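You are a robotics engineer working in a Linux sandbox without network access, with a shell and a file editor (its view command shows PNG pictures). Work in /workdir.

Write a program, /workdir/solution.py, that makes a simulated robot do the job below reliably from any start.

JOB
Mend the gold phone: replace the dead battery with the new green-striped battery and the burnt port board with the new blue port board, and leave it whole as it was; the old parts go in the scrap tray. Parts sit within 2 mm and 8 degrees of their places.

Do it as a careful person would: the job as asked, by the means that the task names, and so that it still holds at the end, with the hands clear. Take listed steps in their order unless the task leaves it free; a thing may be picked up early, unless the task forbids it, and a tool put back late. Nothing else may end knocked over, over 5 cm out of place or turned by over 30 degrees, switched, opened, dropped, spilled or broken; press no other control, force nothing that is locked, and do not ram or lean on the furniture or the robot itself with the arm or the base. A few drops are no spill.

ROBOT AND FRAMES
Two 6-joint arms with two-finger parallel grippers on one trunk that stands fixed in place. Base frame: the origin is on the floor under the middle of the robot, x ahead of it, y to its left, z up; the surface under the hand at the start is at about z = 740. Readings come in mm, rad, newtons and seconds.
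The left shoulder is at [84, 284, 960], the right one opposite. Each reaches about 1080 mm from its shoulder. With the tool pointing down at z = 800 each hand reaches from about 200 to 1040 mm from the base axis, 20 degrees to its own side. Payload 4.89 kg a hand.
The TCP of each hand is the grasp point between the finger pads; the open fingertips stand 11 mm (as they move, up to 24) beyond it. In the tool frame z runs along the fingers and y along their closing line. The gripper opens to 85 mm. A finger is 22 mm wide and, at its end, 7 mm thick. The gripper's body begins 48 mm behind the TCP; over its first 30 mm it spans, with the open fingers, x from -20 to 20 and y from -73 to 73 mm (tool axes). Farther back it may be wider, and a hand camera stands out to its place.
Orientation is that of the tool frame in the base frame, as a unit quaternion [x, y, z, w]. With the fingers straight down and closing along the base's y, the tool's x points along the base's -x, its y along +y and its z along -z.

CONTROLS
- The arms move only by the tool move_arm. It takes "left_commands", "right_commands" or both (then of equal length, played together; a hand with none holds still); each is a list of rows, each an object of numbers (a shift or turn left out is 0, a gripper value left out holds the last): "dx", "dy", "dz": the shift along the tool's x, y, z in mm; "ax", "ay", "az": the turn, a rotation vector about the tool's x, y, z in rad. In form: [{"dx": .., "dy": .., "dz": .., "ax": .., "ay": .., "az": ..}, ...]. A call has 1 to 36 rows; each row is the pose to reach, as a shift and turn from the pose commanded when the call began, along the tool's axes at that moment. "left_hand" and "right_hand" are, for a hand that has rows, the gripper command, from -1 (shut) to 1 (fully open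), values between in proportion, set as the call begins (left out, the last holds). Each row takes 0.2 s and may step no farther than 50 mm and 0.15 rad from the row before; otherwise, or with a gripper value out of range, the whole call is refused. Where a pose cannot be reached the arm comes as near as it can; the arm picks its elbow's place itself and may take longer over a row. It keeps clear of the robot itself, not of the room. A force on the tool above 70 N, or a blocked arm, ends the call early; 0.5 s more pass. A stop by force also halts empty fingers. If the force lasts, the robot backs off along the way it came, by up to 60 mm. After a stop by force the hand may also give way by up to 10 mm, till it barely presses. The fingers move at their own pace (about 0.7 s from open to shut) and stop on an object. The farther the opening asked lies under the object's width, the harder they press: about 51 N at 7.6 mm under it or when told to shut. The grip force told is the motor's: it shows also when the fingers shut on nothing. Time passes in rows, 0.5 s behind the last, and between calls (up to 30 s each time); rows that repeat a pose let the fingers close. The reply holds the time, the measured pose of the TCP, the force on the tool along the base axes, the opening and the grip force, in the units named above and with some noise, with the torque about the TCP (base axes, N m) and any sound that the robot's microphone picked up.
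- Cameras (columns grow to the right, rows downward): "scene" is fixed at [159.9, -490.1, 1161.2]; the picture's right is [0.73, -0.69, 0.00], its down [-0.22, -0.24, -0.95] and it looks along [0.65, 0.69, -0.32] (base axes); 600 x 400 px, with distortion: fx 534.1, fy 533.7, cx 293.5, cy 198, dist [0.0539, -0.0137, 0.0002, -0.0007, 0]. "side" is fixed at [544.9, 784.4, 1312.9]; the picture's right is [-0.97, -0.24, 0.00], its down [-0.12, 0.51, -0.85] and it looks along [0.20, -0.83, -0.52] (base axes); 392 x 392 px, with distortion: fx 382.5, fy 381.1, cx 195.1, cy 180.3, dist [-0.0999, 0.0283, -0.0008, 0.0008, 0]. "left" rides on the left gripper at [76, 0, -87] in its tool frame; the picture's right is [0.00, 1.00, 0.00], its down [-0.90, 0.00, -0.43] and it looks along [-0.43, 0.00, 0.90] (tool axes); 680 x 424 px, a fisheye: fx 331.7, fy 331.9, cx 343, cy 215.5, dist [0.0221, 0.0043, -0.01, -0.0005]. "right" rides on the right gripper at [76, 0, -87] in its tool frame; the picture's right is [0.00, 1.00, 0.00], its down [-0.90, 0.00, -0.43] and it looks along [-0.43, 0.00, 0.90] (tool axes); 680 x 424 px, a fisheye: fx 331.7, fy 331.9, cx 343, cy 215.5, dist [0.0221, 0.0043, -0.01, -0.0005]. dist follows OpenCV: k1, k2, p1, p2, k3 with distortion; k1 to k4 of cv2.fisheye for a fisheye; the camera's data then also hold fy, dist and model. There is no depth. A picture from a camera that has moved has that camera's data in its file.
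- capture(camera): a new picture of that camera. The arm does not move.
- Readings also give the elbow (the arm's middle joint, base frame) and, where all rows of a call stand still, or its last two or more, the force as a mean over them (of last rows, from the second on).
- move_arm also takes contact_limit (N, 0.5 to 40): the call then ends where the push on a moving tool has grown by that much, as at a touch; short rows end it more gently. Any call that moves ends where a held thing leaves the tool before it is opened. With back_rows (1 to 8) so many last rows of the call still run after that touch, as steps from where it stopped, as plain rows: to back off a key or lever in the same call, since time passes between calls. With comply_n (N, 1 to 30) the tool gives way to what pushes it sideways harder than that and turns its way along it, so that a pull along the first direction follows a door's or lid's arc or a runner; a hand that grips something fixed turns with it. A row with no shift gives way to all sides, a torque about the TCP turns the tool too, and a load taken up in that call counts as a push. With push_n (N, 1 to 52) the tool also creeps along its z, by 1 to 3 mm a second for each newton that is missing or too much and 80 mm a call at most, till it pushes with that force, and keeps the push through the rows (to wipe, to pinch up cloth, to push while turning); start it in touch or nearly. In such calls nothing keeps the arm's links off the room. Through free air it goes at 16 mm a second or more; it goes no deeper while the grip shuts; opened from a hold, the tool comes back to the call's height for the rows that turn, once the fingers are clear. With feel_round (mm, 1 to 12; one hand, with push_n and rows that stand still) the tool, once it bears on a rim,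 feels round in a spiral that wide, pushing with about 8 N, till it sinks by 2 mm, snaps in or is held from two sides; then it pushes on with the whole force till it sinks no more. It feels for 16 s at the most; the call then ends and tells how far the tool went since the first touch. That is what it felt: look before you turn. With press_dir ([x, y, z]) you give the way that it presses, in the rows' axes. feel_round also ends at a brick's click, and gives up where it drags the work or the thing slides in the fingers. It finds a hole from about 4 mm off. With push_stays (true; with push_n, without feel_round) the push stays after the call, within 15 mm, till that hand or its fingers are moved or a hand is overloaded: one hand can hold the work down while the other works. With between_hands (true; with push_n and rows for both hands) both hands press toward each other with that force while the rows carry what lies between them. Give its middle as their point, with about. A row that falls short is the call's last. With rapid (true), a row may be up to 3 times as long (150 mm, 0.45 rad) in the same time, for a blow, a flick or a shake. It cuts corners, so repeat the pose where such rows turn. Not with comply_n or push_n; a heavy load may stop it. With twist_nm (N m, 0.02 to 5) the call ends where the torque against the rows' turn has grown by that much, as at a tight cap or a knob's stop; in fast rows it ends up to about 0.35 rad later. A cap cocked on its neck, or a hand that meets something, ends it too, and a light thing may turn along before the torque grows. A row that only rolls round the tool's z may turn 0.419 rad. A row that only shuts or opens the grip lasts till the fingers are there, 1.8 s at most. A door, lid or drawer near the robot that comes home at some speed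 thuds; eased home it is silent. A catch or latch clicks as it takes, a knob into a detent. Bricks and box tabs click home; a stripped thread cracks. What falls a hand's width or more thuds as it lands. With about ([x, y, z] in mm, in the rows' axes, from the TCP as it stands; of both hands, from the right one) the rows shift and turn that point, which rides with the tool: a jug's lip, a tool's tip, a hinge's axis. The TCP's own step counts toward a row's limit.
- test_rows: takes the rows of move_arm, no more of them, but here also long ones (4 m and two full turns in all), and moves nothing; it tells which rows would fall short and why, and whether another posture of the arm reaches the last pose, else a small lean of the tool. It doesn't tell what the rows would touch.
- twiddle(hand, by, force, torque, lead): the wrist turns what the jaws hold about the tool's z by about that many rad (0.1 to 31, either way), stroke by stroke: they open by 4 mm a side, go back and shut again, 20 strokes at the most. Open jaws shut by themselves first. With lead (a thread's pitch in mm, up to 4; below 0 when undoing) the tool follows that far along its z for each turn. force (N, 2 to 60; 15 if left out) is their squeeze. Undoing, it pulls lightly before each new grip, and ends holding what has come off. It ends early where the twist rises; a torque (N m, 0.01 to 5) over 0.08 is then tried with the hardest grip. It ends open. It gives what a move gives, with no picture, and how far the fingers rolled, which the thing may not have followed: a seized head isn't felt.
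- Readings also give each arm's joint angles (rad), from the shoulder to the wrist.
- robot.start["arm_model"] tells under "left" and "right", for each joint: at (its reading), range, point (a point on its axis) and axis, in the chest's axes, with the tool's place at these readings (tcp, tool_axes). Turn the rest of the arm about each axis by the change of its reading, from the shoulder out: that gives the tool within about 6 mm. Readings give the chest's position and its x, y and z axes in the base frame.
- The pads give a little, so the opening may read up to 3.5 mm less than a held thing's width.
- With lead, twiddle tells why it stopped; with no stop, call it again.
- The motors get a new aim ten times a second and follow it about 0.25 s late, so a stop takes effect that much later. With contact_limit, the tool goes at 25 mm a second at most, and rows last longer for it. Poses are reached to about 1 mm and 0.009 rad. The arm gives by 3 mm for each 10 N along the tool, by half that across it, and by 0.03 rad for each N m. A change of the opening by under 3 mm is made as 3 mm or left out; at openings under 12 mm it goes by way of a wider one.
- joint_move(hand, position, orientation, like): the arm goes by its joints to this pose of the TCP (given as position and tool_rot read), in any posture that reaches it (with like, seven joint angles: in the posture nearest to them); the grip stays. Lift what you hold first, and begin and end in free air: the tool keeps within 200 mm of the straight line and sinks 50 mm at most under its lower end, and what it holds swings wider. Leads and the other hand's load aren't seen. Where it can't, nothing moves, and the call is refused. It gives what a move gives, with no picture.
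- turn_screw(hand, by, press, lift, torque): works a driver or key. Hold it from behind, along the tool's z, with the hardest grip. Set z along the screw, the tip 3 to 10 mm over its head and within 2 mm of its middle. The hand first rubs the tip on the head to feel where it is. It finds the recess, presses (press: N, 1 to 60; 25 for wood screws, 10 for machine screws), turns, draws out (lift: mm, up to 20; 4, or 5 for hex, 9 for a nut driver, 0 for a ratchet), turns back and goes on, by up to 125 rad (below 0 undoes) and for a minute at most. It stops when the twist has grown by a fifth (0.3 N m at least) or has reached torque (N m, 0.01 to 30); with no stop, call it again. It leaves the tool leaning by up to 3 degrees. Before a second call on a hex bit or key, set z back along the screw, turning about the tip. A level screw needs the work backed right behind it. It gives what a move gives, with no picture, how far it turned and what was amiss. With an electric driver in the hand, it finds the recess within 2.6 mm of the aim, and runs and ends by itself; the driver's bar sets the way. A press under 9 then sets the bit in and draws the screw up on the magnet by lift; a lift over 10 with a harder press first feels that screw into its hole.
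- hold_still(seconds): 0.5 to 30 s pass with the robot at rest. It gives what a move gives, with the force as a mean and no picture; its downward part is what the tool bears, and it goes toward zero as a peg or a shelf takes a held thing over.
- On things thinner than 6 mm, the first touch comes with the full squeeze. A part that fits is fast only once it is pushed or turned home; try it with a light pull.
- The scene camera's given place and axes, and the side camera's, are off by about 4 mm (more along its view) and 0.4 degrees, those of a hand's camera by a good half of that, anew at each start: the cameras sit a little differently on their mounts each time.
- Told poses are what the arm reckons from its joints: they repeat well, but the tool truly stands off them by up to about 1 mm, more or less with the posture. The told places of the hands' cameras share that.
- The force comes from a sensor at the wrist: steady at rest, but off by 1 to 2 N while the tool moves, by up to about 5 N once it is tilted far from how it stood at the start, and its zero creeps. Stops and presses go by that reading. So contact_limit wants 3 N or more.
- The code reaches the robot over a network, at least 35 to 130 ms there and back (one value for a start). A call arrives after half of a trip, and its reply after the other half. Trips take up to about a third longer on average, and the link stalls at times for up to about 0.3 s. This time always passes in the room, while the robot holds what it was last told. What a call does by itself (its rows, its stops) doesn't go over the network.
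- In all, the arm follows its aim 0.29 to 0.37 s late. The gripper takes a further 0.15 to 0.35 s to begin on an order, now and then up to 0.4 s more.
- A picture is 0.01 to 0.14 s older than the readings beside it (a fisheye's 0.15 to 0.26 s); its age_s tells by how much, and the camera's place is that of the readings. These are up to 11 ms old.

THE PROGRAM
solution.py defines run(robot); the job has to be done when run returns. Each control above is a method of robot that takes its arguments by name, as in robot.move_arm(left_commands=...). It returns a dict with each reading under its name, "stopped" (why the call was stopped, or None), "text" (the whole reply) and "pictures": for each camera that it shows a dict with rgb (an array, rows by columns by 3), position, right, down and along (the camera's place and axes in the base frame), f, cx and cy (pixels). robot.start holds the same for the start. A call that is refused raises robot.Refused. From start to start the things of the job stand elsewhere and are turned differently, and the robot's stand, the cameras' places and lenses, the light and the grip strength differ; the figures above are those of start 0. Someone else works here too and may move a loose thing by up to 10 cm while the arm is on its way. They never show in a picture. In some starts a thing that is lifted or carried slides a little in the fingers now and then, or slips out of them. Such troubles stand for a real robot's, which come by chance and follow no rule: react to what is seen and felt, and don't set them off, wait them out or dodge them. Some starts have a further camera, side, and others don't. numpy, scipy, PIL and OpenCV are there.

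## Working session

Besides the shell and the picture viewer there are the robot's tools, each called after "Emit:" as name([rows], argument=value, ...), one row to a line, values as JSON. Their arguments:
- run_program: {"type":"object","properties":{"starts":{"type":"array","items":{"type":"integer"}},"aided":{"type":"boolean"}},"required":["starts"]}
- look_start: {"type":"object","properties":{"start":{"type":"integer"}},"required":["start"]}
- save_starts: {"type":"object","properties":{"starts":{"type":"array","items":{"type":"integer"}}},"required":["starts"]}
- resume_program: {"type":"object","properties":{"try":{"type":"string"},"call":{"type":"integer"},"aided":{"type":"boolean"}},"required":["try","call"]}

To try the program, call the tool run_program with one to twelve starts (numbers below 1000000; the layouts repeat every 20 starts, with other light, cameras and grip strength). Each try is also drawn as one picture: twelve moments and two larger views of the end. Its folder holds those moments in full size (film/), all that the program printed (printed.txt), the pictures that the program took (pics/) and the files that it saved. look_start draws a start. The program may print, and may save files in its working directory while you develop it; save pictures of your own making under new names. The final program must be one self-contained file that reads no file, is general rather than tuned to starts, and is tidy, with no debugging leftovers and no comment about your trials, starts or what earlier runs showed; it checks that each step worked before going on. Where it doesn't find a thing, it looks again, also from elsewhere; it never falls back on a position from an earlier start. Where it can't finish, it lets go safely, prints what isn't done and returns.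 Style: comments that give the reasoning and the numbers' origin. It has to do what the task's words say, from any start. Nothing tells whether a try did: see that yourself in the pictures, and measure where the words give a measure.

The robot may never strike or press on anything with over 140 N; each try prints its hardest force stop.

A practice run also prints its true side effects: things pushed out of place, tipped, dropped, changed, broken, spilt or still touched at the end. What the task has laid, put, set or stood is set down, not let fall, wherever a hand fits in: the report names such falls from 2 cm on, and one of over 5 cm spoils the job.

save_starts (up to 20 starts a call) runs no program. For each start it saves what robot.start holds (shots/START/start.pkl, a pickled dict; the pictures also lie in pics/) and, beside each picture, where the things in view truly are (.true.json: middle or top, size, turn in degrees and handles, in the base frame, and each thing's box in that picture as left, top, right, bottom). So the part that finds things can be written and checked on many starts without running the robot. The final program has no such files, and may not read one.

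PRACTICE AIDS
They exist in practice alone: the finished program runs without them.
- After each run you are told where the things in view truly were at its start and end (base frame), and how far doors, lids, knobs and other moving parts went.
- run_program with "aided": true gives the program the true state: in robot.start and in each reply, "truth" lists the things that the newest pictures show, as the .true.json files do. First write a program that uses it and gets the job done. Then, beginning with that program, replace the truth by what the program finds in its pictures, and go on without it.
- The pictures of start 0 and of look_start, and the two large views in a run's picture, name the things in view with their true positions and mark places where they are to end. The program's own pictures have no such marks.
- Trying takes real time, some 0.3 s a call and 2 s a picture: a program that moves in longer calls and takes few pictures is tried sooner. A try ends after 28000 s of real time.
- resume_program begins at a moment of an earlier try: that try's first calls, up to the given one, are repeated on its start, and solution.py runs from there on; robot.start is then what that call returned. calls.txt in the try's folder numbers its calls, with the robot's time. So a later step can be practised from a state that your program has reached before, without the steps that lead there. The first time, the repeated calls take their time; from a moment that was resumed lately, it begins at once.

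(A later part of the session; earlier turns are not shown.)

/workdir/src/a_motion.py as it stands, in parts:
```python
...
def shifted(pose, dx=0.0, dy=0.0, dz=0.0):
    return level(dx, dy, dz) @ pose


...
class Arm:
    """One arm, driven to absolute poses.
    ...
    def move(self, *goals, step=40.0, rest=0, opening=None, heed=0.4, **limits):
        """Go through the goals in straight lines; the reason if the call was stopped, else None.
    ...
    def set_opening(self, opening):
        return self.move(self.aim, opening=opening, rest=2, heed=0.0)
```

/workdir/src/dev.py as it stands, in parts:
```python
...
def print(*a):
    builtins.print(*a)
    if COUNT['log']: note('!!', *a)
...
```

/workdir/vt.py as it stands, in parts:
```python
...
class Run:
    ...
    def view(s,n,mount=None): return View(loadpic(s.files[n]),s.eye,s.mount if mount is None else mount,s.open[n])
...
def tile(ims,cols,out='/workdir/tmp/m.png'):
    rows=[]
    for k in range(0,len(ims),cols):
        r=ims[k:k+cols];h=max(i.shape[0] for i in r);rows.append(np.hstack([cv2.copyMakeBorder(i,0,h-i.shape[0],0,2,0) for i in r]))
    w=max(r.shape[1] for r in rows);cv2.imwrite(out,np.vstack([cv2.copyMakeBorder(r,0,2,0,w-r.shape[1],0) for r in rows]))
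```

Emit:
run_program(starts=[10,11,12,13,14,15,16,17])

```text
start 10: the program ran to its end; ended at 963 s after 571 calls; force stops 0; side effects: none; picture: runs/030_start10/film.png
truly, at the start (base frame, mm): green-striped battery middle [694.0, 24.0, 755.0], turned -81.0 degrees; blue port board middle [704.0, -69.0, 755.0], turned -81.0 degrees; phone mid frame middle [739.0, 147.0, 765.0], turned -90.0 degrees; gold back shell middle [739.0, 147.0, 767.0], turned -90.0 degrees; scrap top [836.0, -48.0, 744.0], turned -90.0 degrees; yellow sim card middle [681.0, 575.0, 753.0], turned -90.0 degrees; coin motor middle [754.0, 567.0, 755.0], turned -90.0 degrees; ribbed rest middle [759.0, 347.0, 745.0], turned -90.0 degrees; ringer speaker middle [681.0, 647.0, 755.0], turned -90.0 degrees; spares rest middle [698.0, -24.0, 746.0], turned -81.0 degrees; white torch module middle [754.0, 619.0, 755.0], turned -90.0 degrees; new display middle [572.0, -382.0, 753.0], turned 180.0 degrees; steel board shield middle [831.0, 575.0, 755.0], turned -90.0 degrees; module rest middle [759.0, 647.0, 746.0], turned -90.0 degrees; square camera middle [754.0, 672.0, 755.0], turned -90.0 degrees; display rest middle [622.0, -382.0, 746.0], turned -90.0 degrees
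truly, at the end (base frame, mm): green-striped battery middle [737.0, 147.0, 765.0], turned -90.0 degrees; blue port board middle [690.0, 147.0, 766.0], turned -90.0 degrees; phone mid frame middle [739.0, 147.0, 765.0], turned -90.0 degrees; gold back shell middle [739.0, 147.0, 767.0], turned -90.0 degrees; dead battery middle [836.0, -61.0, 746.0], turned -90.0 degrees; burnt port board middle [832.0, -2.0, 746.0], turned 0.0 degrees; scrap top [836.0, -48.0, 744.0], turned -90.0 degrees; spares rest middle [698.0, -24.0, 746.0], turned -81.0 degrees; leaflet middle [1009.0, 176.0, 873.0], turned -91.0 degrees; ribbed rest middle [759.0, 347.0, 745.0], turned -90.0 degrees; new display middle [572.0, -382.0, 753.0], turned 180.0 degrees; scrap tray middle [836.0, -48.0, 752.0], turned -90.0 degrees; red frame middle [637.0, -617.0, 756.0], turned 180.0 degrees; display rest middle [622.0, -382.0, 746.0], turned -90.0 degrees; rubber press pad middle [677.0, -382.0, 757.0], turned -90.0 degrees; drip tray middle [807.0, -427.0, 749.0], turned -90.0 degrees
The phone is mended.

start 11: the program ran to its end; ended at 1025 s after 585 calls; force stops 1, the hardest at 70 N; side effects: none; picture: runs/030_start11/film.png
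truly, at the start (base frame, mm): green-striped battery middle [647.0, 87.0, 755.0], turned -84.0 degrees; blue port board middle [653.0, -6.0, 755.0], turned -84.0 degrees; phone mid frame middle [739.0, 247.0, 765.0], turned -90.0 degrees; gold back shell middle [739.0, 247.0, 767.0], turned -90.0 degrees; scrap top [789.0, 109.0, 744.0], turned -88.0 degrees; spares rest middle [648.0, 38.0, 746.0], turned -84.0 degrees; new display middle [572.0, -282.0, 753.0], turned -180.0 degrees; scrap tray middle [789.0, 109.0, 752.0], turned -88.0 degrees; display rest middle [622.0, -282.0, 746.0], turned -90.0 degrees; rubber press pad middle [677.0, -282.0, 757.0], turned -90.0 degrees; ribbed rest middle [759.0, 447.0, 745.0], turned -90.0 degrees; yellow sim card middle [681.0, 675.0, 753.0], turned -90.0 degrees
truly, at the end (base frame, mm): green-striped battery middle [737.0, 247.0, 765.0], turned -90.0 degrees; blue port board middle [690.0, 247.0, 766.0], turned -90.0 degrees; phone mid frame middle [739.0, 247.0, 765.0], turned -90.0 degrees; gold back shell middle [739.0, 247.0, 767.0], turned -90.0 degrees; dead battery middle [789.0, 95.0, 746.0], turned -88.0 degrees; burnt port board middle [782.0, 154.0, 746.0], turned 2.0 degrees; scrap top [789.0, 109.0, 744.0], turned -88.0 degrees; scrap tray middle [789.0, 109.0, 752.0], turned -88.0 degrees; ribbed rest middle [759.0, 447.0, 745.0], turned -90.0 degrees; red frame middle [637.0, -517.0, 756.0], turned -180.0 degrees; leaflet middle [1027.0, 206.0, 873.0], turned -93.0 degrees; spares rest middle [648.0, 38.0, 746.0], turned -84.0 degrees; new display middle [572.0, -282.0, 753.0], turned -180.0 degrees; display rest middle [622.0, -282.0, 746.0], turned -90.0 degrees; rubber press pad middle [677.0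, -282.0, 757.0], turned -90.0 degrees
the arm was stopped: stopped in row 11 (left hand): the force on the tool passed its limit at 70 N (the readings are from after the stop); the commanded pose is now the measured one; trying again
The phone is mended.

start 12: the program ran to its end; ended at 1032 s after 598 calls; force stops 0; side effects: none; picture: runs/030_start12/film.png
truly, at the start (base frame, mm): green-striped battery middle [617.0, 13.0, 755.0], turned -125.0 degrees; blue port board middle [561.0, -61.0, 755.0], turned -125.0 degrees; phone mid frame middle [739.0, 147.0, 765.0], turned -90.0 degrees; gold back shell middle [739.0, 147.0, 767.0], turned -90.0 degrees; scrap top [786.0, -108.0, 744.0], turned -127.0 degrees; ribbed rest middle [759.0, 347.0, 745.0], turned -90.0 degrees; yellow sim card middle [681.0, 575.0, 753.0], turned -90.0 degrees; coin motor middle [754.0, 567.0, 755.0], turned -90.0 degrees; white torch module middle [754.0, 619.0, 755.0], turned -90.0 degrees; steel board shield middle [831.0, 575.0, 755.0], turned -90.0 degrees; ringer speaker middle [681.0, 647.0, 755.0], turned -90.0 degrees; spares rest middle [587.0, -24.0, 746.0], turned -125.0 degrees; module rest middle [759.0, 647.0, 746.0], turned -90.0 degrees; new display middle [572.0, -382.0, 753.0], turned 180.0 degrees; square camera middle [754.0, 672.0, 755.0], turned -90.0 degrees; white number pad middle [831.0, 652.0, 755.0], turned -90.0 degrees
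truly, at the end (base frame, mm): green-striped battery middle [737.0, 146.0, 765.0], turned -90.0 degrees; blue port board middle [690.0, 147.0, 766.0], turned -90.0 degrees; phone mid frame middle [739.0, 147.0, 765.0], turned -90.0 degrees; gold back shell middle [739.0, 147.0, 767.0], turned -90.0 degrees; dead battery middle [778.0, -119.0, 746.0], turned -128.0 degrees; burnt port board middle [812.0, -69.0, 746.0], turned -39.0 degrees; scrap top [786.0, -108.0, 744.0], turned -127.0 degrees; ribbed rest middle [759.0, 347.0, 745.0], turned -90.0 degrees; new display middle [572.0, -382.0, 753.0], turned 180.0 degrees; leaflet middle [1014.0, 57.0, 873.0], turned -93.0 degrees; spares rest middle [587.0, -24.0, 746.0], turned -125.0 degrees; red frame middle [637.0, -617.0, 756.0], turned 180.0 degrees; display rest middle [622.0, -382.0, 746.0], turned -90.0 degrees; scrap tray middle [786.0, -108.0, 752.0], turned -127.0 degrees; rubber press pad middle [677.0, -382.0, 757.0], turned -90.0 degrees; drip tray middle [807.0, -427.0, 749.0], turned -90.0 degrees
the fingers missed the buzzer motor; trying again
The phone is mended.

start 13: the program ran to its end; ended at 1006 s after 575 calls; force stops 0; side effects: none; picture: runs/030_start13/film.png
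truly, at the start (base frame, mm): green-striped battery middle [656.0, 29.0, 755.0], turned -83.0 degrees; blue port board middle [664.0, -64.0, 755.0], turned -83.0 degrees; phone mid frame middle [739.0, 147.0, 765.0], turned -90.0 degrees; gold back shell middle [739.0, 147.0, 767.0], turned -90.0 degrees; scrap top [799.0, -51.0, 744.0], turned -93.0 degrees; ribbed rest middle [759.0, 347.0, 745.0], turned -90.0 degrees; spares rest middle [658.0, -19.0, 746.0], turned -83.0 degrees; yellow sim card middle [681.0, 575.0, 753.0], turned -90.0 degrees; coin motor middle [754.0, 567.0, 755.0], turned -90.0 degrees; ringer speaker middle [681.0, 647.0, 755.0], turned -90.0 degrees; white torch module middle [754.0, 619.0, 755.0], turned -90.0 degrees; scrap tray middle [799.0, -51.0, 752.0], turned -93.0 degrees; steel board shield middle [831.0, 575.0, 755.0], turned -90.0 degrees; new display middle [572.0, -382.0, 753.0], turned 180.0 degrees; module rest middle [759.0, 647.0, 746.0], turned -90.0 degrees; display rest middle [622.0, -382.0, 746.0], turned -90.0 degrees
truly, at the end (base frame, mm): green-striped battery middle [737.0, 147.0, 765.0], turned -90.0 degrees; blue port board middle [690.0, 147.0, 766.0], turned -90.0 degrees; phone mid frame middle [739.0, 147.0, 765.0], turned -90.0 degrees; gold back shell middle [739.0, 147.0, 767.0], turned -90.0 degrees; dead battery middle [797.0, -66.0, 746.0], turned -93.0 degrees; burnt port board middle [797.0, -6.0, 746.0], turned -3.0 degrees; scrap top [799.0, -51.0, 744.0], turned -93.0 degrees; spares rest middle [658.0, -19.0, 746.0], turned -83.0 degrees; ribbed rest middle [759.0, 347.0, 745.0], turned -90.0 degrees; scrap tray middle [799.0, -51.0, 752.0], turned -93.0 degrees; leaflet middle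 [1021.0, 134.0, 873.0], turned -93.0 degrees; new display middle [572.0, -382.0, 753.0], turned 180.0 degrees; red frame middle [637.0, -617.0, 756.0], turned 180.0 degrees; display rest middle [622.0, -382.0, 746.0], turned -90.0 degrees; rubber press pad middle [677.0, -382.0, 757.0], turned -90.0 degrees; drip tray middle [807.0, -427.0, 749.0], turned -90.0 degrees
The phone is mended.

start 14: the program ran to its end; ended at 411 s after 206 calls; force stops 0; side effects: none; picture: runs/030_start14/film.png
truly, at the start (base frame, mm): green-striped battery middle [611.0, 28.0, 755.0], turned -65.0 degrees; blue port board middle [646.0, -59.0, 755.0], turned -65.0 degrees; phone mid frame middle [739.0, 147.0, 765.0], turned -90.0 degrees; gold back shell middle [739.0, 147.0, 767.0], turned -90.0 degrees; scrap top [906.0, -50.0, 744.0], turned -94.0 degrees; ribbed rest middle [759.0, 347.0, 745.0], turned -90.0 degrees; spares rest middle [627.0, -18.0, 746.0], turned -65.0 degrees; yellow sim card middle [681.0, 575.0, 753.0], turned -90.0 degrees; coin motor middle [754.0, 567.0, 755.0], turned -90.0 degrees; white torch module middle [754.0, 619.0, 755.0], turned -90.0 degrees; steel board shield middle [831.0, 575.0, 755.0], turned -90.0 degrees; ringer speaker middle [681.0, 647.0, 755.0], turned -90.0 degrees; new display middle [572.0, -382.0, 753.0], turned 180.0 degrees; leaflet middle [1017.0, 254.0, 873.0], turned -90.0 degrees; display rest middle [622.0, -382.0, 746.0], turned -90.0 degrees; rubber press pad middle [677.0, -382.0, 757.0], turned -90.0 degrees
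truly, at the end (base frame, mm): green-striped battery middle [611.0, 28.0, 755.0], turned -65.0 degrees; blue port board middle [646.0, -59.0, 755.0], turned -65.0 degrees; steel buzzer motor middle [690.0, 134.0, 766.0], turned -90.0 degrees; phone mid frame middle [739.0, 147.0, 765.0], turned -90.0 degrees; orange ribbon bridge middle [518.0, 320.0, 742.0], turned -90.0 degrees; steel retainer middle [603.0, 335.0, 742.0], turned -90.0 degrees; black board guard middle [521.0, 147.0, 743.0], turned -90.0 degrees; loudspeaker unit middle [581.0, 146.0, 743.0], turned -91.0 degrees; gold back shell middle [543.0, 246.0, 744.0], turned -90.0 degrees; dead battery middle [907.0, -66.0, 746.0], turned -93.0 degrees; burnt port board middle [690.0, 147.0, 766.0], turned -90.0 degrees; scrap top [906.0, -50.0, 744.0], turned -94.0 degrees; ribbed rest middle [759.0, 347.0, 745.0], turned -90.0 degrees; coin motor middle [754.0, 567.0, 755.0], turned -90.0 degrees; steel board shield middle [831.0, 575.0, 755.0], turned -90.0 degrees; yellow sim card middle [681.0, 575.0, 753.0], turned -90.0 degrees
Giving up: the dead battery is nowhere to be seen. Not done: scrap the dead battery, take off the buzzer motor, scrap the burnt port board, fit the blue port board, fit the buzzer motor, fit the green-striped battery, fit the ribbon bridge, fit the steel retainer, fit the board guard, fit the loudspeaker, fit the gold back shell

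start 15: the program ran to its end; ended at 965 s after 582 calls; force stops 1, the hardest at 70 N; side effects: none; picture: runs/030_start15/film.png
truly, at the start (base frame, mm): green-striped battery middle [590.0, 11.0, 755.0], turned -58.0 degrees; blue port board middle [635.0, -70.0, 755.0], turned -58.0 degrees; phone mid frame middle [739.0, 147.0, 765.0], turned -90.0 degrees; gold back shell middle [739.0, 147.0, 767.0], turned -90.0 degrees; scrap top [796.0, -13.0, 744.0], turned -102.0 degrees; yellow sim card middle [681.0, 575.0, 753.0], turned -90.0 degrees; ribbed rest middle [759.0, 347.0, 745.0], turned -90.0 degrees; coin motor middle [754.0, 567.0, 755.0], turned -90.0 degrees; spares rest middle [612.0, -32.0, 746.0], turned -58.0 degrees; ringer speaker middle [681.0, 647.0, 755.0], turned -90.0 degrees; white torch module middle [754.0, 619.0, 755.0], turned -90.0 degrees; steel board shield middle [831.0, 575.0, 755.0], turned -90.0 degrees; module rest middle [759.0, 647.0, 746.0], turned -90.0 degrees; square camera middle [754.0, 672.0, 755.0], turned -90.0 degrees; scrap tray middle [796.0, -13.0, 752.0], turned -102.0 degrees; green menu pad middle [681.0, 722.0, 755.0], turned -90.0 degrees
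truly, at the end (base frame, mm): green-striped battery middle [737.0, 147.0, 765.0], turned -90.0 degrees; blue port board middle [690.0, 147.0, 766.0], turned -90.0 degrees; phone mid frame middle [739.0, 147.0, 765.0], turned -90.0 degrees; gold back shell middle [739.0, 147.0, 767.0], turned -90.0 degrees; dead battery middle [792.0, -27.0, 746.0], turned -102.0 degrees; burnt port board middle [801.0, 33.0, 746.0], turned -11.0 degrees; scrap top [796.0, -13.0, 744.0], turned -102.0 degrees; scrap tray middle [796.0, -13.0, 752.0], turned -102.0 degrees; ribbed rest middle [759.0, 347.0, 745.0], turned -90.0 degrees; leaflet middle [1001.0, 245.0, 873.0], turned -90.0 degrees; new display middle [572.0, -382.0, 753.0], turned 180.0 degrees; spares rest middle [612.0, -32.0, 746.0], turned -58.0 degrees; red frame middle [637.0, -617.0, 756.0], turned 180.0 degrees; display rest middle [622.0, -382.0, 746.0], turned -90.0 degrees; rubber press pad middle [677.0, -382.0, 757.0], turned -90.0 degrees; drip tray middle [807.0, -427.0, 749.0], turned -90.0 degrees
the arm was stopped: stopped in row 11 (left hand): the force on the tool passed its limit at 70 N (the readings are from after the stop); the commanded pose is now the measured one; trying again
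The phone is mended.

start 16: the program ran to its end; ended at 1001 s after 580 calls; force stops 0; side effects: none; picture: runs/030_start16/film.png
truly, at the start (base frame, mm): green-striped battery middle [584.0, 0.0, 755.0], turned -72.0 degrees; blue port board middle [609.0, -89.0, 755.0], turned -72.0 degrees; phone mid frame middle [739.0, 147.0, 765.0], turned -90.0 degrees; gold back shell middle [739.0, 147.0, 767.0], turned -90.0 degrees; scrap top [811.0, -56.0, 744.0], turned -100.0 degrees; spares rest middle [595.0, -46.0, 746.0], turned -72.0 degrees; ribbed rest middle [759.0, 347.0, 745.0], turned -90.0 degrees; yellow sim card middle [681.0, 575.0, 753.0], turned -90.0 degrees; new display middle [572.0, -382.0, 753.0], turned 180.0 degrees; scrap tray middle [811.0, -56.0, 752.0], turned -100.0 degrees; display rest middle [622.0, -382.0, 746.0], turned -90.0 degrees; rubber press pad middle [677.0, -382.0, 757.0], turned -90.0 degrees; ringer speaker middle [681.0, 647.0, 755.0], turned -90.0 degrees; white torch module middle [754.0, 619.0, 755.0], turned -90.0 degrees; steel board shield middle [831.0, 575.0, 755.0], turned -90.0 degrees
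truly, at the end (base frame, mm): green-striped battery middle [737.0, 146.0, 765.0], turned -90.0 degrees; blue port board middle [690.0, 147.0, 766.0], turned -90.0 degrees; phone mid frame middle [739.0, 147.0, 765.0], turned -90.0 degrees; gold back shell middle [739.0, 147.0, 767.0], turned -90.0 degrees; dead battery middle [810.0, -70.0, 746.0], turned -100.0 degrees; burnt port board middle [814.0, -9.0, 746.0], turned -10.0 degrees; scrap top [811.0, -56.0, 744.0], turned -100.0 degrees; leaflet middle [1016.0, 152.0, 873.0], turned -92.0 degrees; ribbed rest middle [759.0, 347.0, 745.0], turned -90.0 degrees; scrap tray middle [811.0, -56.0, 752.0], turned -100.0 degrees; new display middle [572.0, -382.0, 753.0], turned 180.0 degrees; spares rest middle [595.0, -46.0, 746.0], turned -72.0 degrees; red frame middle [637.0, -617.0, 756.0], turned 180.0 degrees; display rest middle [622.0, -382.0, 746.0], turned -90.0 degrees; rubber press pad middle [677.0, -382.0, 757.0], turned -90.0 degrees; drip tray middle [807.0, -427.0, 749.0], turned -90.0 degrees
the buzzer motor has moved; trying again
The phone is mended.

start 17: the program ran to its end; ended at 999 s after 599 calls; force stops 0; side effects: none; picture: runs/030_start17/film.png
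truly, at the start (base frame, mm): green-striped battery middle [617.0, 19.0, 755.0], turned -91.0 degrees; blue port board middle [612.0, -74.0, 755.0], turned -91.0 degrees; phone mid frame middle [739.0, 147.0, 765.0], turned -90.0 degrees; gold back shell middle [739.0, 147.0, 767.0], turned -90.0 degrees; scrap top [768.0, -75.0, 744.0], turned -83.0 degrees; spares rest middle [613.0, -29.0, 746.0], turned -91.0 degrees; new display middle [572.0, -382.0, 753.0], turned 180.0 degrees; ribbed rest middle [759.0, 347.0, 745.0], turned -90.0 degrees; display rest middle [622.0, -382.0, 746.0], turned -90.0 degrees; scrap tray middle [768.0, -75.0, 752.0], turned -83.0 degrees; rubber press pad middle [677.0, -382.0, 757.0], turned -90.0 degrees; yellow sim card middle [681.0, 575.0, 753.0], turned -90.0 degrees; coin motor middle [754.0, 567.0, 755.0], turned -90.0 degrees
truly, at the end (base frame, mm): green-striped battery middle [737.0, 147.0, 765.0], turned -89.0 degrees; blue port board middle [690.0, 147.0, 766.0], turned -90.0 degrees; phone mid frame middle [739.0, 147.0, 765.0], turned -90.0 degrees; gold back shell middle [739.0, 147.0, 767.0], turned -90.0 degrees; dead battery middle [770.0, -89.0, 746.0], turned -83.0 degrees; burnt port board middle [757.0, -30.0, 746.0], turned 7.0 degrees; scrap top [768.0, -75.0, 744.0], turned -83.0 degrees; ribbed rest middle [759.0, 347.0, 745.0], turned -90.0 degrees; spares rest middle [613.0, -29.0, 746.0], turned -91.0 degrees; new display middle [572.0, -382.0, 753.0], turned 180.0 degrees; leaflet middle [1031.0, 122.0, 873.0], turned -91.0 degrees; scrap tray middle [768.0, -75.0, 752.0], turned -83.0 degrees; red frame middle [637.0, -617.0, 756.0], turned 180.0 degrees; display rest middle [622.0,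 -382.0, 746.0], turned -90.0 degrees; rubber press pad middle [677.0, -382.0, 757.0], turned -90.0 degrees; drip tray middle [807.0, -427.0, 749.0], turned -90.0 degrees
the buzzer motor slipped out of the fingers; trying again
The phone is mended.
```

```bash
cd /workdir; for s in 11 15 12 16 17; do echo "#### $s"; grep -v "^   cand\|^STATE" runs/030_start$s/log.txt | grep -B14 -A3 '^!! the' | cut -c1-200; done
```

```text
#### 11
   lower [ 0.23 -0.33  1.37] [-0.11 -0.11 -0.12] [ 0.2 -0.2  0.8]
find steel retainer
PIC 81 85.2 [812.2 247.4 797.8] 767.6
   FIT placed | steel retainer | [ 0.28 -0.03  1.46] -0.14 1 | at [770.31, 247.69, 769.8, 0.12]
   lower [ 0.22 -0.01  1.2 ] [-0.46 -0.    0.34] [0.  0.1 1.3]
   proud steel retainer 1.2 []
   press -0.1 [-2.7  1.  10.5] ['heard: snap']
   lower [ 0.02 -0.61  0.1 ] [ 0.34  0.11 -0.23] [0.1 0.1 0.9]
   proud steel retainer 0.1 ['heard: snap']
===== put_in board guard
PIC 82 85.2 [599.8 396.4 931.2] 790.4
find board guard
PIC 83 85.2 [565.8 245.8 797.3] 793.7
    mv 804.0 [524.1 245.6 760.3] -> [523.4, 246.3, 769.8] F [ 0.3  0.5 -0.2] w 7.6 {'contact_limit': 3} stopped in row 11 (left hand): the force on the tool passed its limit at 70 N (the readings are 
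!! the arm was stopped: stopped in row 11 (left hand): the force on the tool passed its limit at 70 N (the readings are from after the stop); the commanded pose is now the measured one; trying again
PIC 84 85.2 [600.3 396.4 932. ] 808.3
find board guard
PIC 85 85.2 [565.8 246.  797.4] 811.6
#### 15
   lower [-0.06 -0.29  1.13] [-0.23 -0.23  0.05] [ 0.  -0.4  0.9]
find steel retainer
PIC 80 85.2 [770.5 190.1 797.6] 726.5
   FIT placed | steel retainer | [-0.32 -0.28  1.9 ] 0.08 1 | at [769.91, 148.71, 770.3, 0.07]
   lower [ 0.38 -0.18  1.3 ] [ 0.   -0.34 -0.07] [-0.2  0.   0.8]
   proud steel retainer 1.3 []
   press -0.2 [-3.4  0.8 10.6] ['heard: snap']
   lower [-0.22 -0.18  0.2 ] [ 0.   -0.34 -0.07] [-0.1 -0.1  1. ]
   proud steel retainer 0.2 ['heard: snap']
===== put_in board guard
PIC 81 85.2 [600.5 296.4 932.7] 749.7
find board guard
PIC 82 85.2 [559.4 146.3 797.6] 752.8
    mv 762.6 [517.8 146.4 760.7] -> [517.1, 144.8, 769.9] F [-0.4  0.1  0.6] w 0.0 {'contact_limit': 3} stopped in row 11 (left hand): the force on the tool passed its limit at 70 N (the readings are 
!! the arm was stopped: stopped in row 11 (left hand): the force on the tool passed its limit at 70 N (the readings are from after the stop); the commanded pose is now the measured one; trying again
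PIC 83 85.2 [599.9 297.4 932. ] 766.8
find board guard
PIC 84 85.2 [559.4 146.5 797.2] 769.9
#### 12
   proud blue port board 0.1 []
===== put_in buzzer motor
PIC 54 85.2 [600.1 295.7 932.4] 531.0
find buzzer motor
PIC 55 85.2 [551.  326.1 797.4] 535.7
   lower [ 0.02 -0.01 -0.63] [-0.16 -0.16  0.26] [0.6 0.4 1.2]
find buzzer motor
PIC 56 85.2 [551.7 327.2 796.3] 548.9
felt buzzer motor [551.73 368.38 745.3 ] over table seat -23.3 over bench 4.8
PIC 57 19.6 [551.7 364.9 774.3] 551.6
   FIT hover | buzzer motor | [-0.16  0.91  0.  ] 0.36 1.0 | at [551.73, 368.38, 745.3, -0.36]
   lower [-0.01 -0.7  -0.56] [0.4 0.4 0.4] [-0.4  0.6  0.1]
    mv 558.3 [551.5 365.8 765.8] -> [551.1, 365.8, 767.7] F [-0.9  0.2  2.5] w 0.0 {'left_hand': -1.0} stopped in row 1 (left hand): the held thing left the tool; the commanded pose is now the measure
   width 0.0
!! the fingers missed the buzzer motor; trying again
PIC 58 84.8 [601.1 296.4 932.2] 565.8
find buzzer motor
PIC 59 84.8 [551.6 326.4 797.2] 570.4
#### 16
   lower [ 0.08 -0.04  0.09] [-0.02 -0.24 -0.21] [ 0.1 -0.1 -0.1]
find blue port board
PIC 53 85.0 [689.6 104.3 797.9] 502.1
   FIT placed | blue port board | [ 0.3  -0.06  0.56] 0.04 1 | at [689.5, 145.43, 769.5, 0.1]
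   lower [ 0.08 -0.05 -0.1 ] [ 0.16 -0.32  0.38] [-0.1  0.   0.8]
   proud blue port board -0.1 []
===== put_in buzzer motor
PIC 54 85.0 [599.6 295.5 932.3] 516.7
find buzzer motor
PIC 55 85.0 [592.3 133.8 797.4] 521.3
   lower [-0.08  0.26 -1.22] [-0.08 -0.08 -0.1 ] [-0.4  0.4 -0.1]
find buzzer motor
PIC 56 84.7 [592.9 134.5 797.3] 534.3
PIC 57 84.7 [519.2 152.  797.4] 541.4
!! the buzzer motor has moved; trying again
PIC 58 84.7 [599.2 294.9 932.7] 547.2
find buzzer motor
PIC 59 84.7 [520.4 152.1 797. ] 551.8
#### 17
PIC 36 85.1 [764.7 -48.4 797.4] 343.7
   in tray [ -4.2 -14.3 -18.6]
===== take_off buzzer motor
PIC 37 85.1 [599.  296.1 932.7] 348.6
find buzzer motor
PIC 38 85.1 [689.5  92.7 797.3] 353.1
   lower [0.52 0.3  0.  ] [ 0.    0.   -0.04] [0.  0.4 1.5]
felt buzzer motor [689.14 133.89 768.8 ] over table seat 0.0 over bench 28.1
   lower [-0.18  0.2   0.54] [ 0.    0.   -0.04] [0.1 0.1 0.9]
   width 14.1
PIC 39 14.1 [689.3 130.5 790.3] 372.0
   FIT gripped | buzzer motor | [0.   0.26 0.  ] -0.0 0.96 | at [689.39, 133.89, 768.8, 0.23]
   held [-0.04 -0.    0.75]
    mv 373.1 [689.4 130.2 796.9] -> [690.0, 130.5, 793.0] F [-0.5 -0.4  0.2] w 0.0 {} stopped in row 4 (left hand): the held thing left the tool; the commanded pose is now the measured one []
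!! the buzzer motor slipped out of the fingers; trying again
PIC 40 84.8 [599.3 296.  932.3] 378.7
find buzzer motor
PIC 41 84.8 [689.2  93.  797.6] 383.2
```

```bash
cd /workdir && n=$(grep -n 'throw_out' runs/030_start14/log.txt | head -1 | cut -d: -f1); tail -n +$n runs/030_start14/log.txt | cut -c1-180; ls runs/030_start14/pics | tail -12
```

```text
===== throw_out dead battery
PIC 32 85.1 [600.  296.5 932.4] 304.1
find scrap tray
PIC 33 85.1 [799.8  -9.9 972. ] 308.8
   cand 0.92 0.9 1.0 [905.3 -51.  768. ] -3.3
   cand 0.9 0.9 1.0 [905.1 -50.9 768.2] -3.2
find dead battery
PIC 34 85.1 [773.8 146.8 797.9] 313.8
   cand 0.75 0.74 0.65 [732.7 146.4 768.8] -0.4
   cand 0.76 0.74 0.65 [732.7 146.4 768.8] -0.4
   lower [-0.66  0.21 -0.1 ] [ 0.34 -0.11  0.03] [0.5 0.4 0.5]
felt dead battery [732.55 146.59 768.5 ] over table seat -0.1 over bench 27.4
   lower [-0.16  0.71 -0.6 ] [0.11 0.11 0.03] [ 0.2 -0.3  0.2]
   width 48.1
PIC 35 48.1 [734.4 147.1 785.4] 332.3
   FIT gripped | dead battery | [0.12 0.   0.  ] 0.0 0.73 | at [732.55, 147.05, 768.5, -0.04]
   held [-0.26  0.   -0.15]
   pulled [] [ 0.7 -0.3 -1. ] [ 0.2  0.1 10.1]
   lower [-0.   -0.08 -0.43] [-0.12 -0.26  0.3 ] [0.9 0.7 1.7]
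find scrap tray
PIC 36 85.1 [799.3  -9.4 972. ] 351.6
   cand 0.82 0.75 1.0 [905.5 -50.9 768. ] -3.7
   cand 0.82 0.75 1.0 [905.5 -50.9 768. ] -3.7
find dead battery
PIC 37 85.1 [800.2 -24.1 797.9] 355.1
   cand 0.47 0.45 0.24 [900.2 -66.1 762. ] -7.6
   cand 0.54 0.5 0.42 [900.7 -67.1 758.6] -10.5
   cand 0.54 0.5 0.42 [900.8 -67.1 758.6] -10.5
PIC 38 85.1 [741.1 129.8 971.9] 367.2
PIC 39 85.1 [699.2  71.2 971.7] 374.1
   cand 0.29 0.62 0.3 [760.7 290.6 757.8] -0.2
PIC 40 85.1 [801.9 290.5 797.3] 381.1
   cand 0.48 0.55 0.22 [759.5 285.9 763.4] 0.0
   cand 0.49 0.55 0.22 [759.5 290.2 763.4] 0.0
PIC 41 85.1 [581.  299.8 972.2] 392.9
   cand 0.15 0.48 0.36 [524.1 150.6 762.5] 90.1
   cand 0.11 0.41 0.26 [578.6 150.3 756. ] -1.4
PIC 42 85.1 [581.7 -20.2 973. ] 399.0
   cand 0.11 0.43 0.22 [516.6 138.9 757.3] -0.3
   cand 0.15 0.41 0.31 [767.  112.5 756.2] -86.6
   cand 0.11 0.33 0.24 [579.3 137.7 756.9] 0.2
PIC 43 85.1 [759.5 442.  971.9] 406.1
   cand 0.15 0.38 0.24 [981.9 291.9 749.7] -124.4
!! Giving up: the dead battery is nowhere to be seen. Not done: scrap the dead battery, take off the buzzer motor, scrap the burnt port board, fit the blue port board, fit the buzz
228_left.json
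228_left.png
231_left.json
231_left.png
233_left.json
233_left.png
235_left.json
235_left.png
238_left.json
238_left.png
240_left.json
240_left.png
```

```bash
cd /workdir && cat src/exp.py; python - <<'EOF'
from vt import *
R=Run('030_start14')
ims=[np.nan_to_num(R.view(n).rgb).astype(np.uint8)[:,:,::-1] for n in (36,37,39)]+[cv2.imread(R.files[37])]
tile(ims,2)
EOF
grep -h '^felt' runs/030_start*/log.txt | awk '{print}' | sed 's/\[.*\]//' | awk '$NF<20{n=$2" "$3; a[n]=a[n]" "$NF} END{for(k in a) print k, a[k]}'
```

```text
def probe(L,name,x,y,w,yaw=0,z0=773,lim=5):
    R=hand_axes(yaw);g=pose_of(R,(x,y,z0+fingertips(w)))
    L.move(at_height(L.aim,805),at_height(g,805),g,opening=w,rest=2)
    s=L.move(shifted(g,dz=-14),step=.5,contact_limit=lim)
    print('probe',name,np.round(L.pose[:2,3],1),'tip',round(L.z-fingertips(w),2),L.opening,L.force,bool(s))
def run(robot):
    global VERBOSE
    L=Arm(robot,'left')
    g=pose_of(hand_axes(0),(739,247,830));L.move(at_height(L.aim,830),g,rest=1)
    for lim in (3,4):
        o=[]
        for k in range(8):
            L.move(shifted(g,dz=7));L.move(g);s=L.move(shifted(g,dz=-8),step=.5,contact_limit=lim);o.append((bool(s),round(L.z-830,1)))
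        print(lim,o)
    probe(L,'battery top',735,235,0);probe(L,'shield',785,242,0);probe(L,'retainer',770,240,0,-90);probe(L,'motor',687,233,0);probe(L,'port',680,247,0)
    probe(L,'deck',735,247,54);probe(L,'retainer grip',777.7,248.3,53)
    VERBOSE=True
    ph=level(739,247,763.1)
    n='retainer'
    u,v,tp,h,gu,gv,d,yaw,pitch,w,op=P[n]
    seat=ph@level(u,v,tp);g=seat@grip_pose(n)
    for k in range(3):
        L.move(at_height(L.aim,815),at_height(g,815),shifted(g,dz=10),opening=op,rest=2)
        L.move(shifted(g,dz=3))
        L.move(g,step=.5,contact_limit=3)
    L.set_opening(0)
green-striped battery  17.4 17.2 17.4 17.2 17.3 17.3 17.6
board guard  5.5 5.1 5.3 5.4 5.1 4.9 5.4
blue port  17.9 17.6 17.9 17.9 17.8 17.9 18.2
gold back  8.4 7.9 8.2 8.5 7.9 7.8 8.3
buzzer motor  4.0 3.6 4.8 3.9 3.9 3.6 3.5 4.0
loudspeaker over  5.6 5.0 5.4 5.4 5.1 5.2 5.6
ribbon bridge  3.7 3.5 3.8 4.0 3.8 3.1 3.8
steel retainer  4.6 4.2 4.6 4.4 4.2 4.2 4.5
```

View /workdir/tmp/m.png

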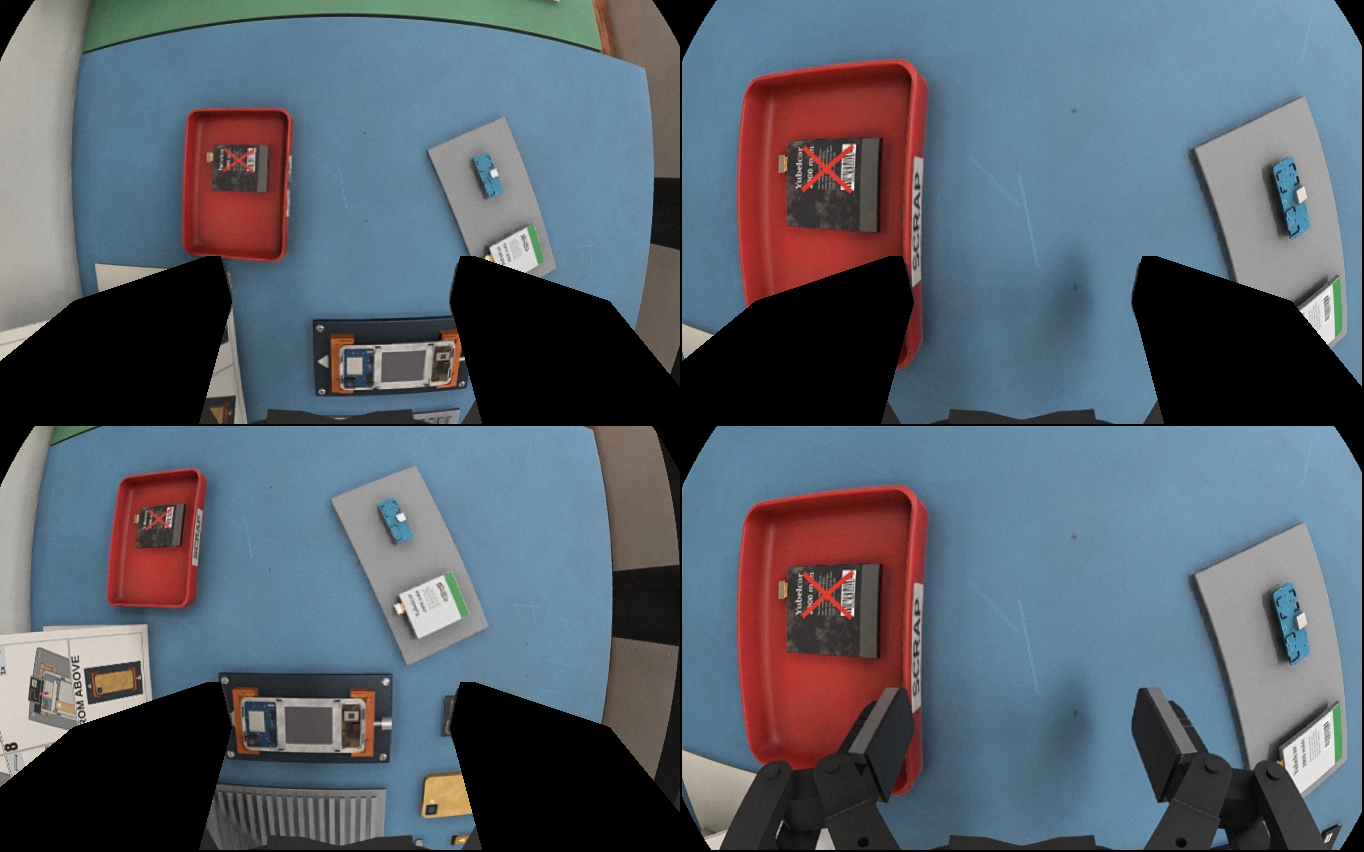

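```bash
cd /workdir && awk '$0 ~ /55[0-9]\.[0-9]/' runs/030_start12/calls.txt | cut -c1-160 | head -12; grep -n "36[4-9]\.\|37[0-3]\." runs/030_start17/calls.txt | cut -c1-160 | head; head -3 runs/030_start12/calls.txt | cut -c1-200
cat > src/exp.py <<'EOF'
def run(robot):
    robot.start.setdefault('arm_model', {'left': {'point': [(60, 420)]}})
    L = Arm(robot, 'left')
    home = L.pose.copy()
    def touch():
        L.move(home, rest=2)
        L.move(shifted(home, dz=-5), step=4, heed=.7)
        L.move(shifted(home, dz=-14), step=.5, heed=0, contact_limit=3)
        return L.aim.copy()
    for overlap in (3.1, 2.6, 2.1, 1.6):
        for ask in (12.3, 10, 0):
            t = touch()
            L.move(shifted(t, dz=4.1 - overlap), rest=2, heed=0)
            z0 = L.z
            s = L.set_opening(ask)
            w, z1, f = L.opening, L.z, L.force
            r = robot.hold_still(seconds=.5)
            s2 = L.move(shifted(L.aim, dz=4), step=2, heed=0)
            print(overlap, ask, 'touch', round(t[2, 3], 1), 'z', round(z0, 1), round(z1, 1), 'w', w, L.opening, 'grip', r['left_gripper_force'], f, bool(s), bool(s2))
            L.move(shifted(L.aim, dz=-4), step=2, heed=0)
            if L.opening < 12.9: L.move(home)
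            L.set_opening(19)
EOF
cat src/a_motion.py src/dev.py src/exp.py > solution.py
```

```text
295 551.6 s move_arm
296 551.7 s capture
297 552.6 s move_arm
298 553.5 s move_arm
299 554.4 s move_arm
300 556.7 s move_arm
301 558.3 s move_arm
201:201 364.8 s move_arm
202:202 365.7 s move_arm
203:203 366.5 s move_arm
204:204 369.3 s move_arm
205:205 370.1 s move_arm
206:206 372.0 s move_arm
207:207 372.0 s capture
208:208 373.1 s move_arm
1 1.1 s hold_still
2 3.4 s move_arm
3 4.5 s hold_still
```

Emit:
resume_program(try="030_start12", call=296)

```text
start 12: the program ran to its end; ended at 719 s after 115 calls; force stops 0; side effects: none; picture: runs/031_start12/film.png
truly, at the start (base frame, mm): green-striped battery middle [617.0, 13.0, 755.0], turned -125.0 degrees; blue port board middle [561.0, -61.0, 755.0], turned -125.0 degrees; phone mid frame middle [739.0, 147.0, 765.0], turned -90.0 degrees; gold back shell middle [739.0, 147.0, 767.0], turned -90.0 degrees; scrap top [786.0, -108.0, 744.0], turned -127.0 degrees; ribbed rest middle [759.0, 347.0, 745.0], turned -90.0 degrees; yellow sim card middle [681.0, 575.0, 753.0], turned -90.0 degrees; coin motor middle [754.0, 567.0, 755.0], turned -90.0 degrees; white torch module middle [754.0, 619.0, 755.0], turned -90.0 degrees; steel board shield middle [831.0, 575.0, 755.0], turned -90.0 degrees; ringer speaker middle [681.0, 647.0, 755.0], turned -90.0 degrees; spares rest middle [587.0, -24.0, 746.0], turned -125.0 degrees; module rest middle [759.0, 647.0, 746.0], turned -90.0 degrees; new display middle [572.0, -382.0, 753.0], turned 180.0 degrees; square camera middle [754.0, 672.0, 755.0], turned -90.0 degrees; white number pad middle [831.0, 652.0, 755.0], turned -90.0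 degrees
truly, at the end (base frame, mm): green-striped battery middle [617.0, 13.0, 755.0], turned -125.0 degrees; blue port board middle [690.0, 147.0, 766.0], turned -90.0 degrees; steel buzzer motor middle [562.0, 370.0, 742.0], turned -90.0 degrees; phone mid frame middle [739.0, 147.0, 765.0], turned -90.0 degrees; orange ribbon bridge middle [518.0, 318.0, 742.0], turned -90.0 degrees; steel retainer middle [602.0, 333.0, 742.0], turned -90.0 degrees; black board guard middle [524.0, 144.0, 743.0], turned -90.0 degrees; loudspeaker unit middle [584.0, 146.0, 743.0], turned -90.0 degrees; gold back shell middle [542.0, 242.0, 744.0], turned -90.0 degrees; dead battery middle [778.0, -119.0, 746.0], turned -128.0 degrees; burnt port board middle [812.0, -69.0, 746.0], turned -39.0 degrees; scrap top [786.0, -108.0, 744.0], turned -127.0 degrees; ribbed rest middle [759.0, 347.0, 745.0], turned -90.0 degrees; yellow sim card middle [681.0, 575.0, 753.0], turned -90.0 degrees; ringer speaker middle [681.0, 647.0, 755.0], turned -90.0 degrees; new display middle [572.0, -382.0, 753.0], turned 180.0 degrees
3.1 12.3 touch 763.8 z 765.2 765.1 w 14.0 14.0 grip 17.7 [-0.5  0.3  0.2] False False
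3.1 10 touch 764.3 z 765.0 764.9 w 14.0 14.0 grip 19.5 [0.2 0.  0. ] False False
3.1 0 touch 764.1 z 765.1 765.1 w 14.0 14.0 grip 46.9 [0.  0.  0.5] False False
2.6 12.3 touch 764.0 z 765.1 765.1 w 14.0 14.0 grip 17.6 [0.1 0.6 0.2] False False
2.6 10 touch 764.0 z 765.0 764.9 w 14.0 14.0 grip 20.5 [0.2 0.6 0.1] False False
2.6 0 touch 763.9 z 765.1 765.0 w 14.0 14.0 grip 47.2 [0.2 0.2 0.3] False False
    mv 645.2 [551.4 365.8 766. ] -> [552.2, 365.4, 768.0] F [-0.2  0.7  1. ] w 12.0 {'left_hand': -0.7105882352941176} stopped in row 3 (left hand): the held thing left the tool; the commanded pose is now the measured one []
2.1 12.3 touch 764.0 z 766.0 768.0 w 12.0 12.0 grip 0.1 [-0.2  0.7  1. ] True False
2.1 10 touch 768.0 z 769.9 769.9 w 10.0 10.0 grip 0.2 [0.  0.2 0.3] False False
2.1 0 touch 767.9 z 770.0 770.0 w 0.0 0.0 grip 37.2 [0.1 0.7 0.4] False False
1.6 12.3 touch 768.0 z 769.9 769.9 w 12.0 12.0 grip 0.1 [ 0.   0.5 -0.1] False False
1.6 10 touch 767.9 z 769.8 769.8 w 10.0 10.0 grip 0.0 [0.4 0.5 0.5] False False
1.6 0 touch 767.7 z 769.9 769.9 w 0.0 0.0 grip 37.7 [0.5 0.3 0. ] False False
```

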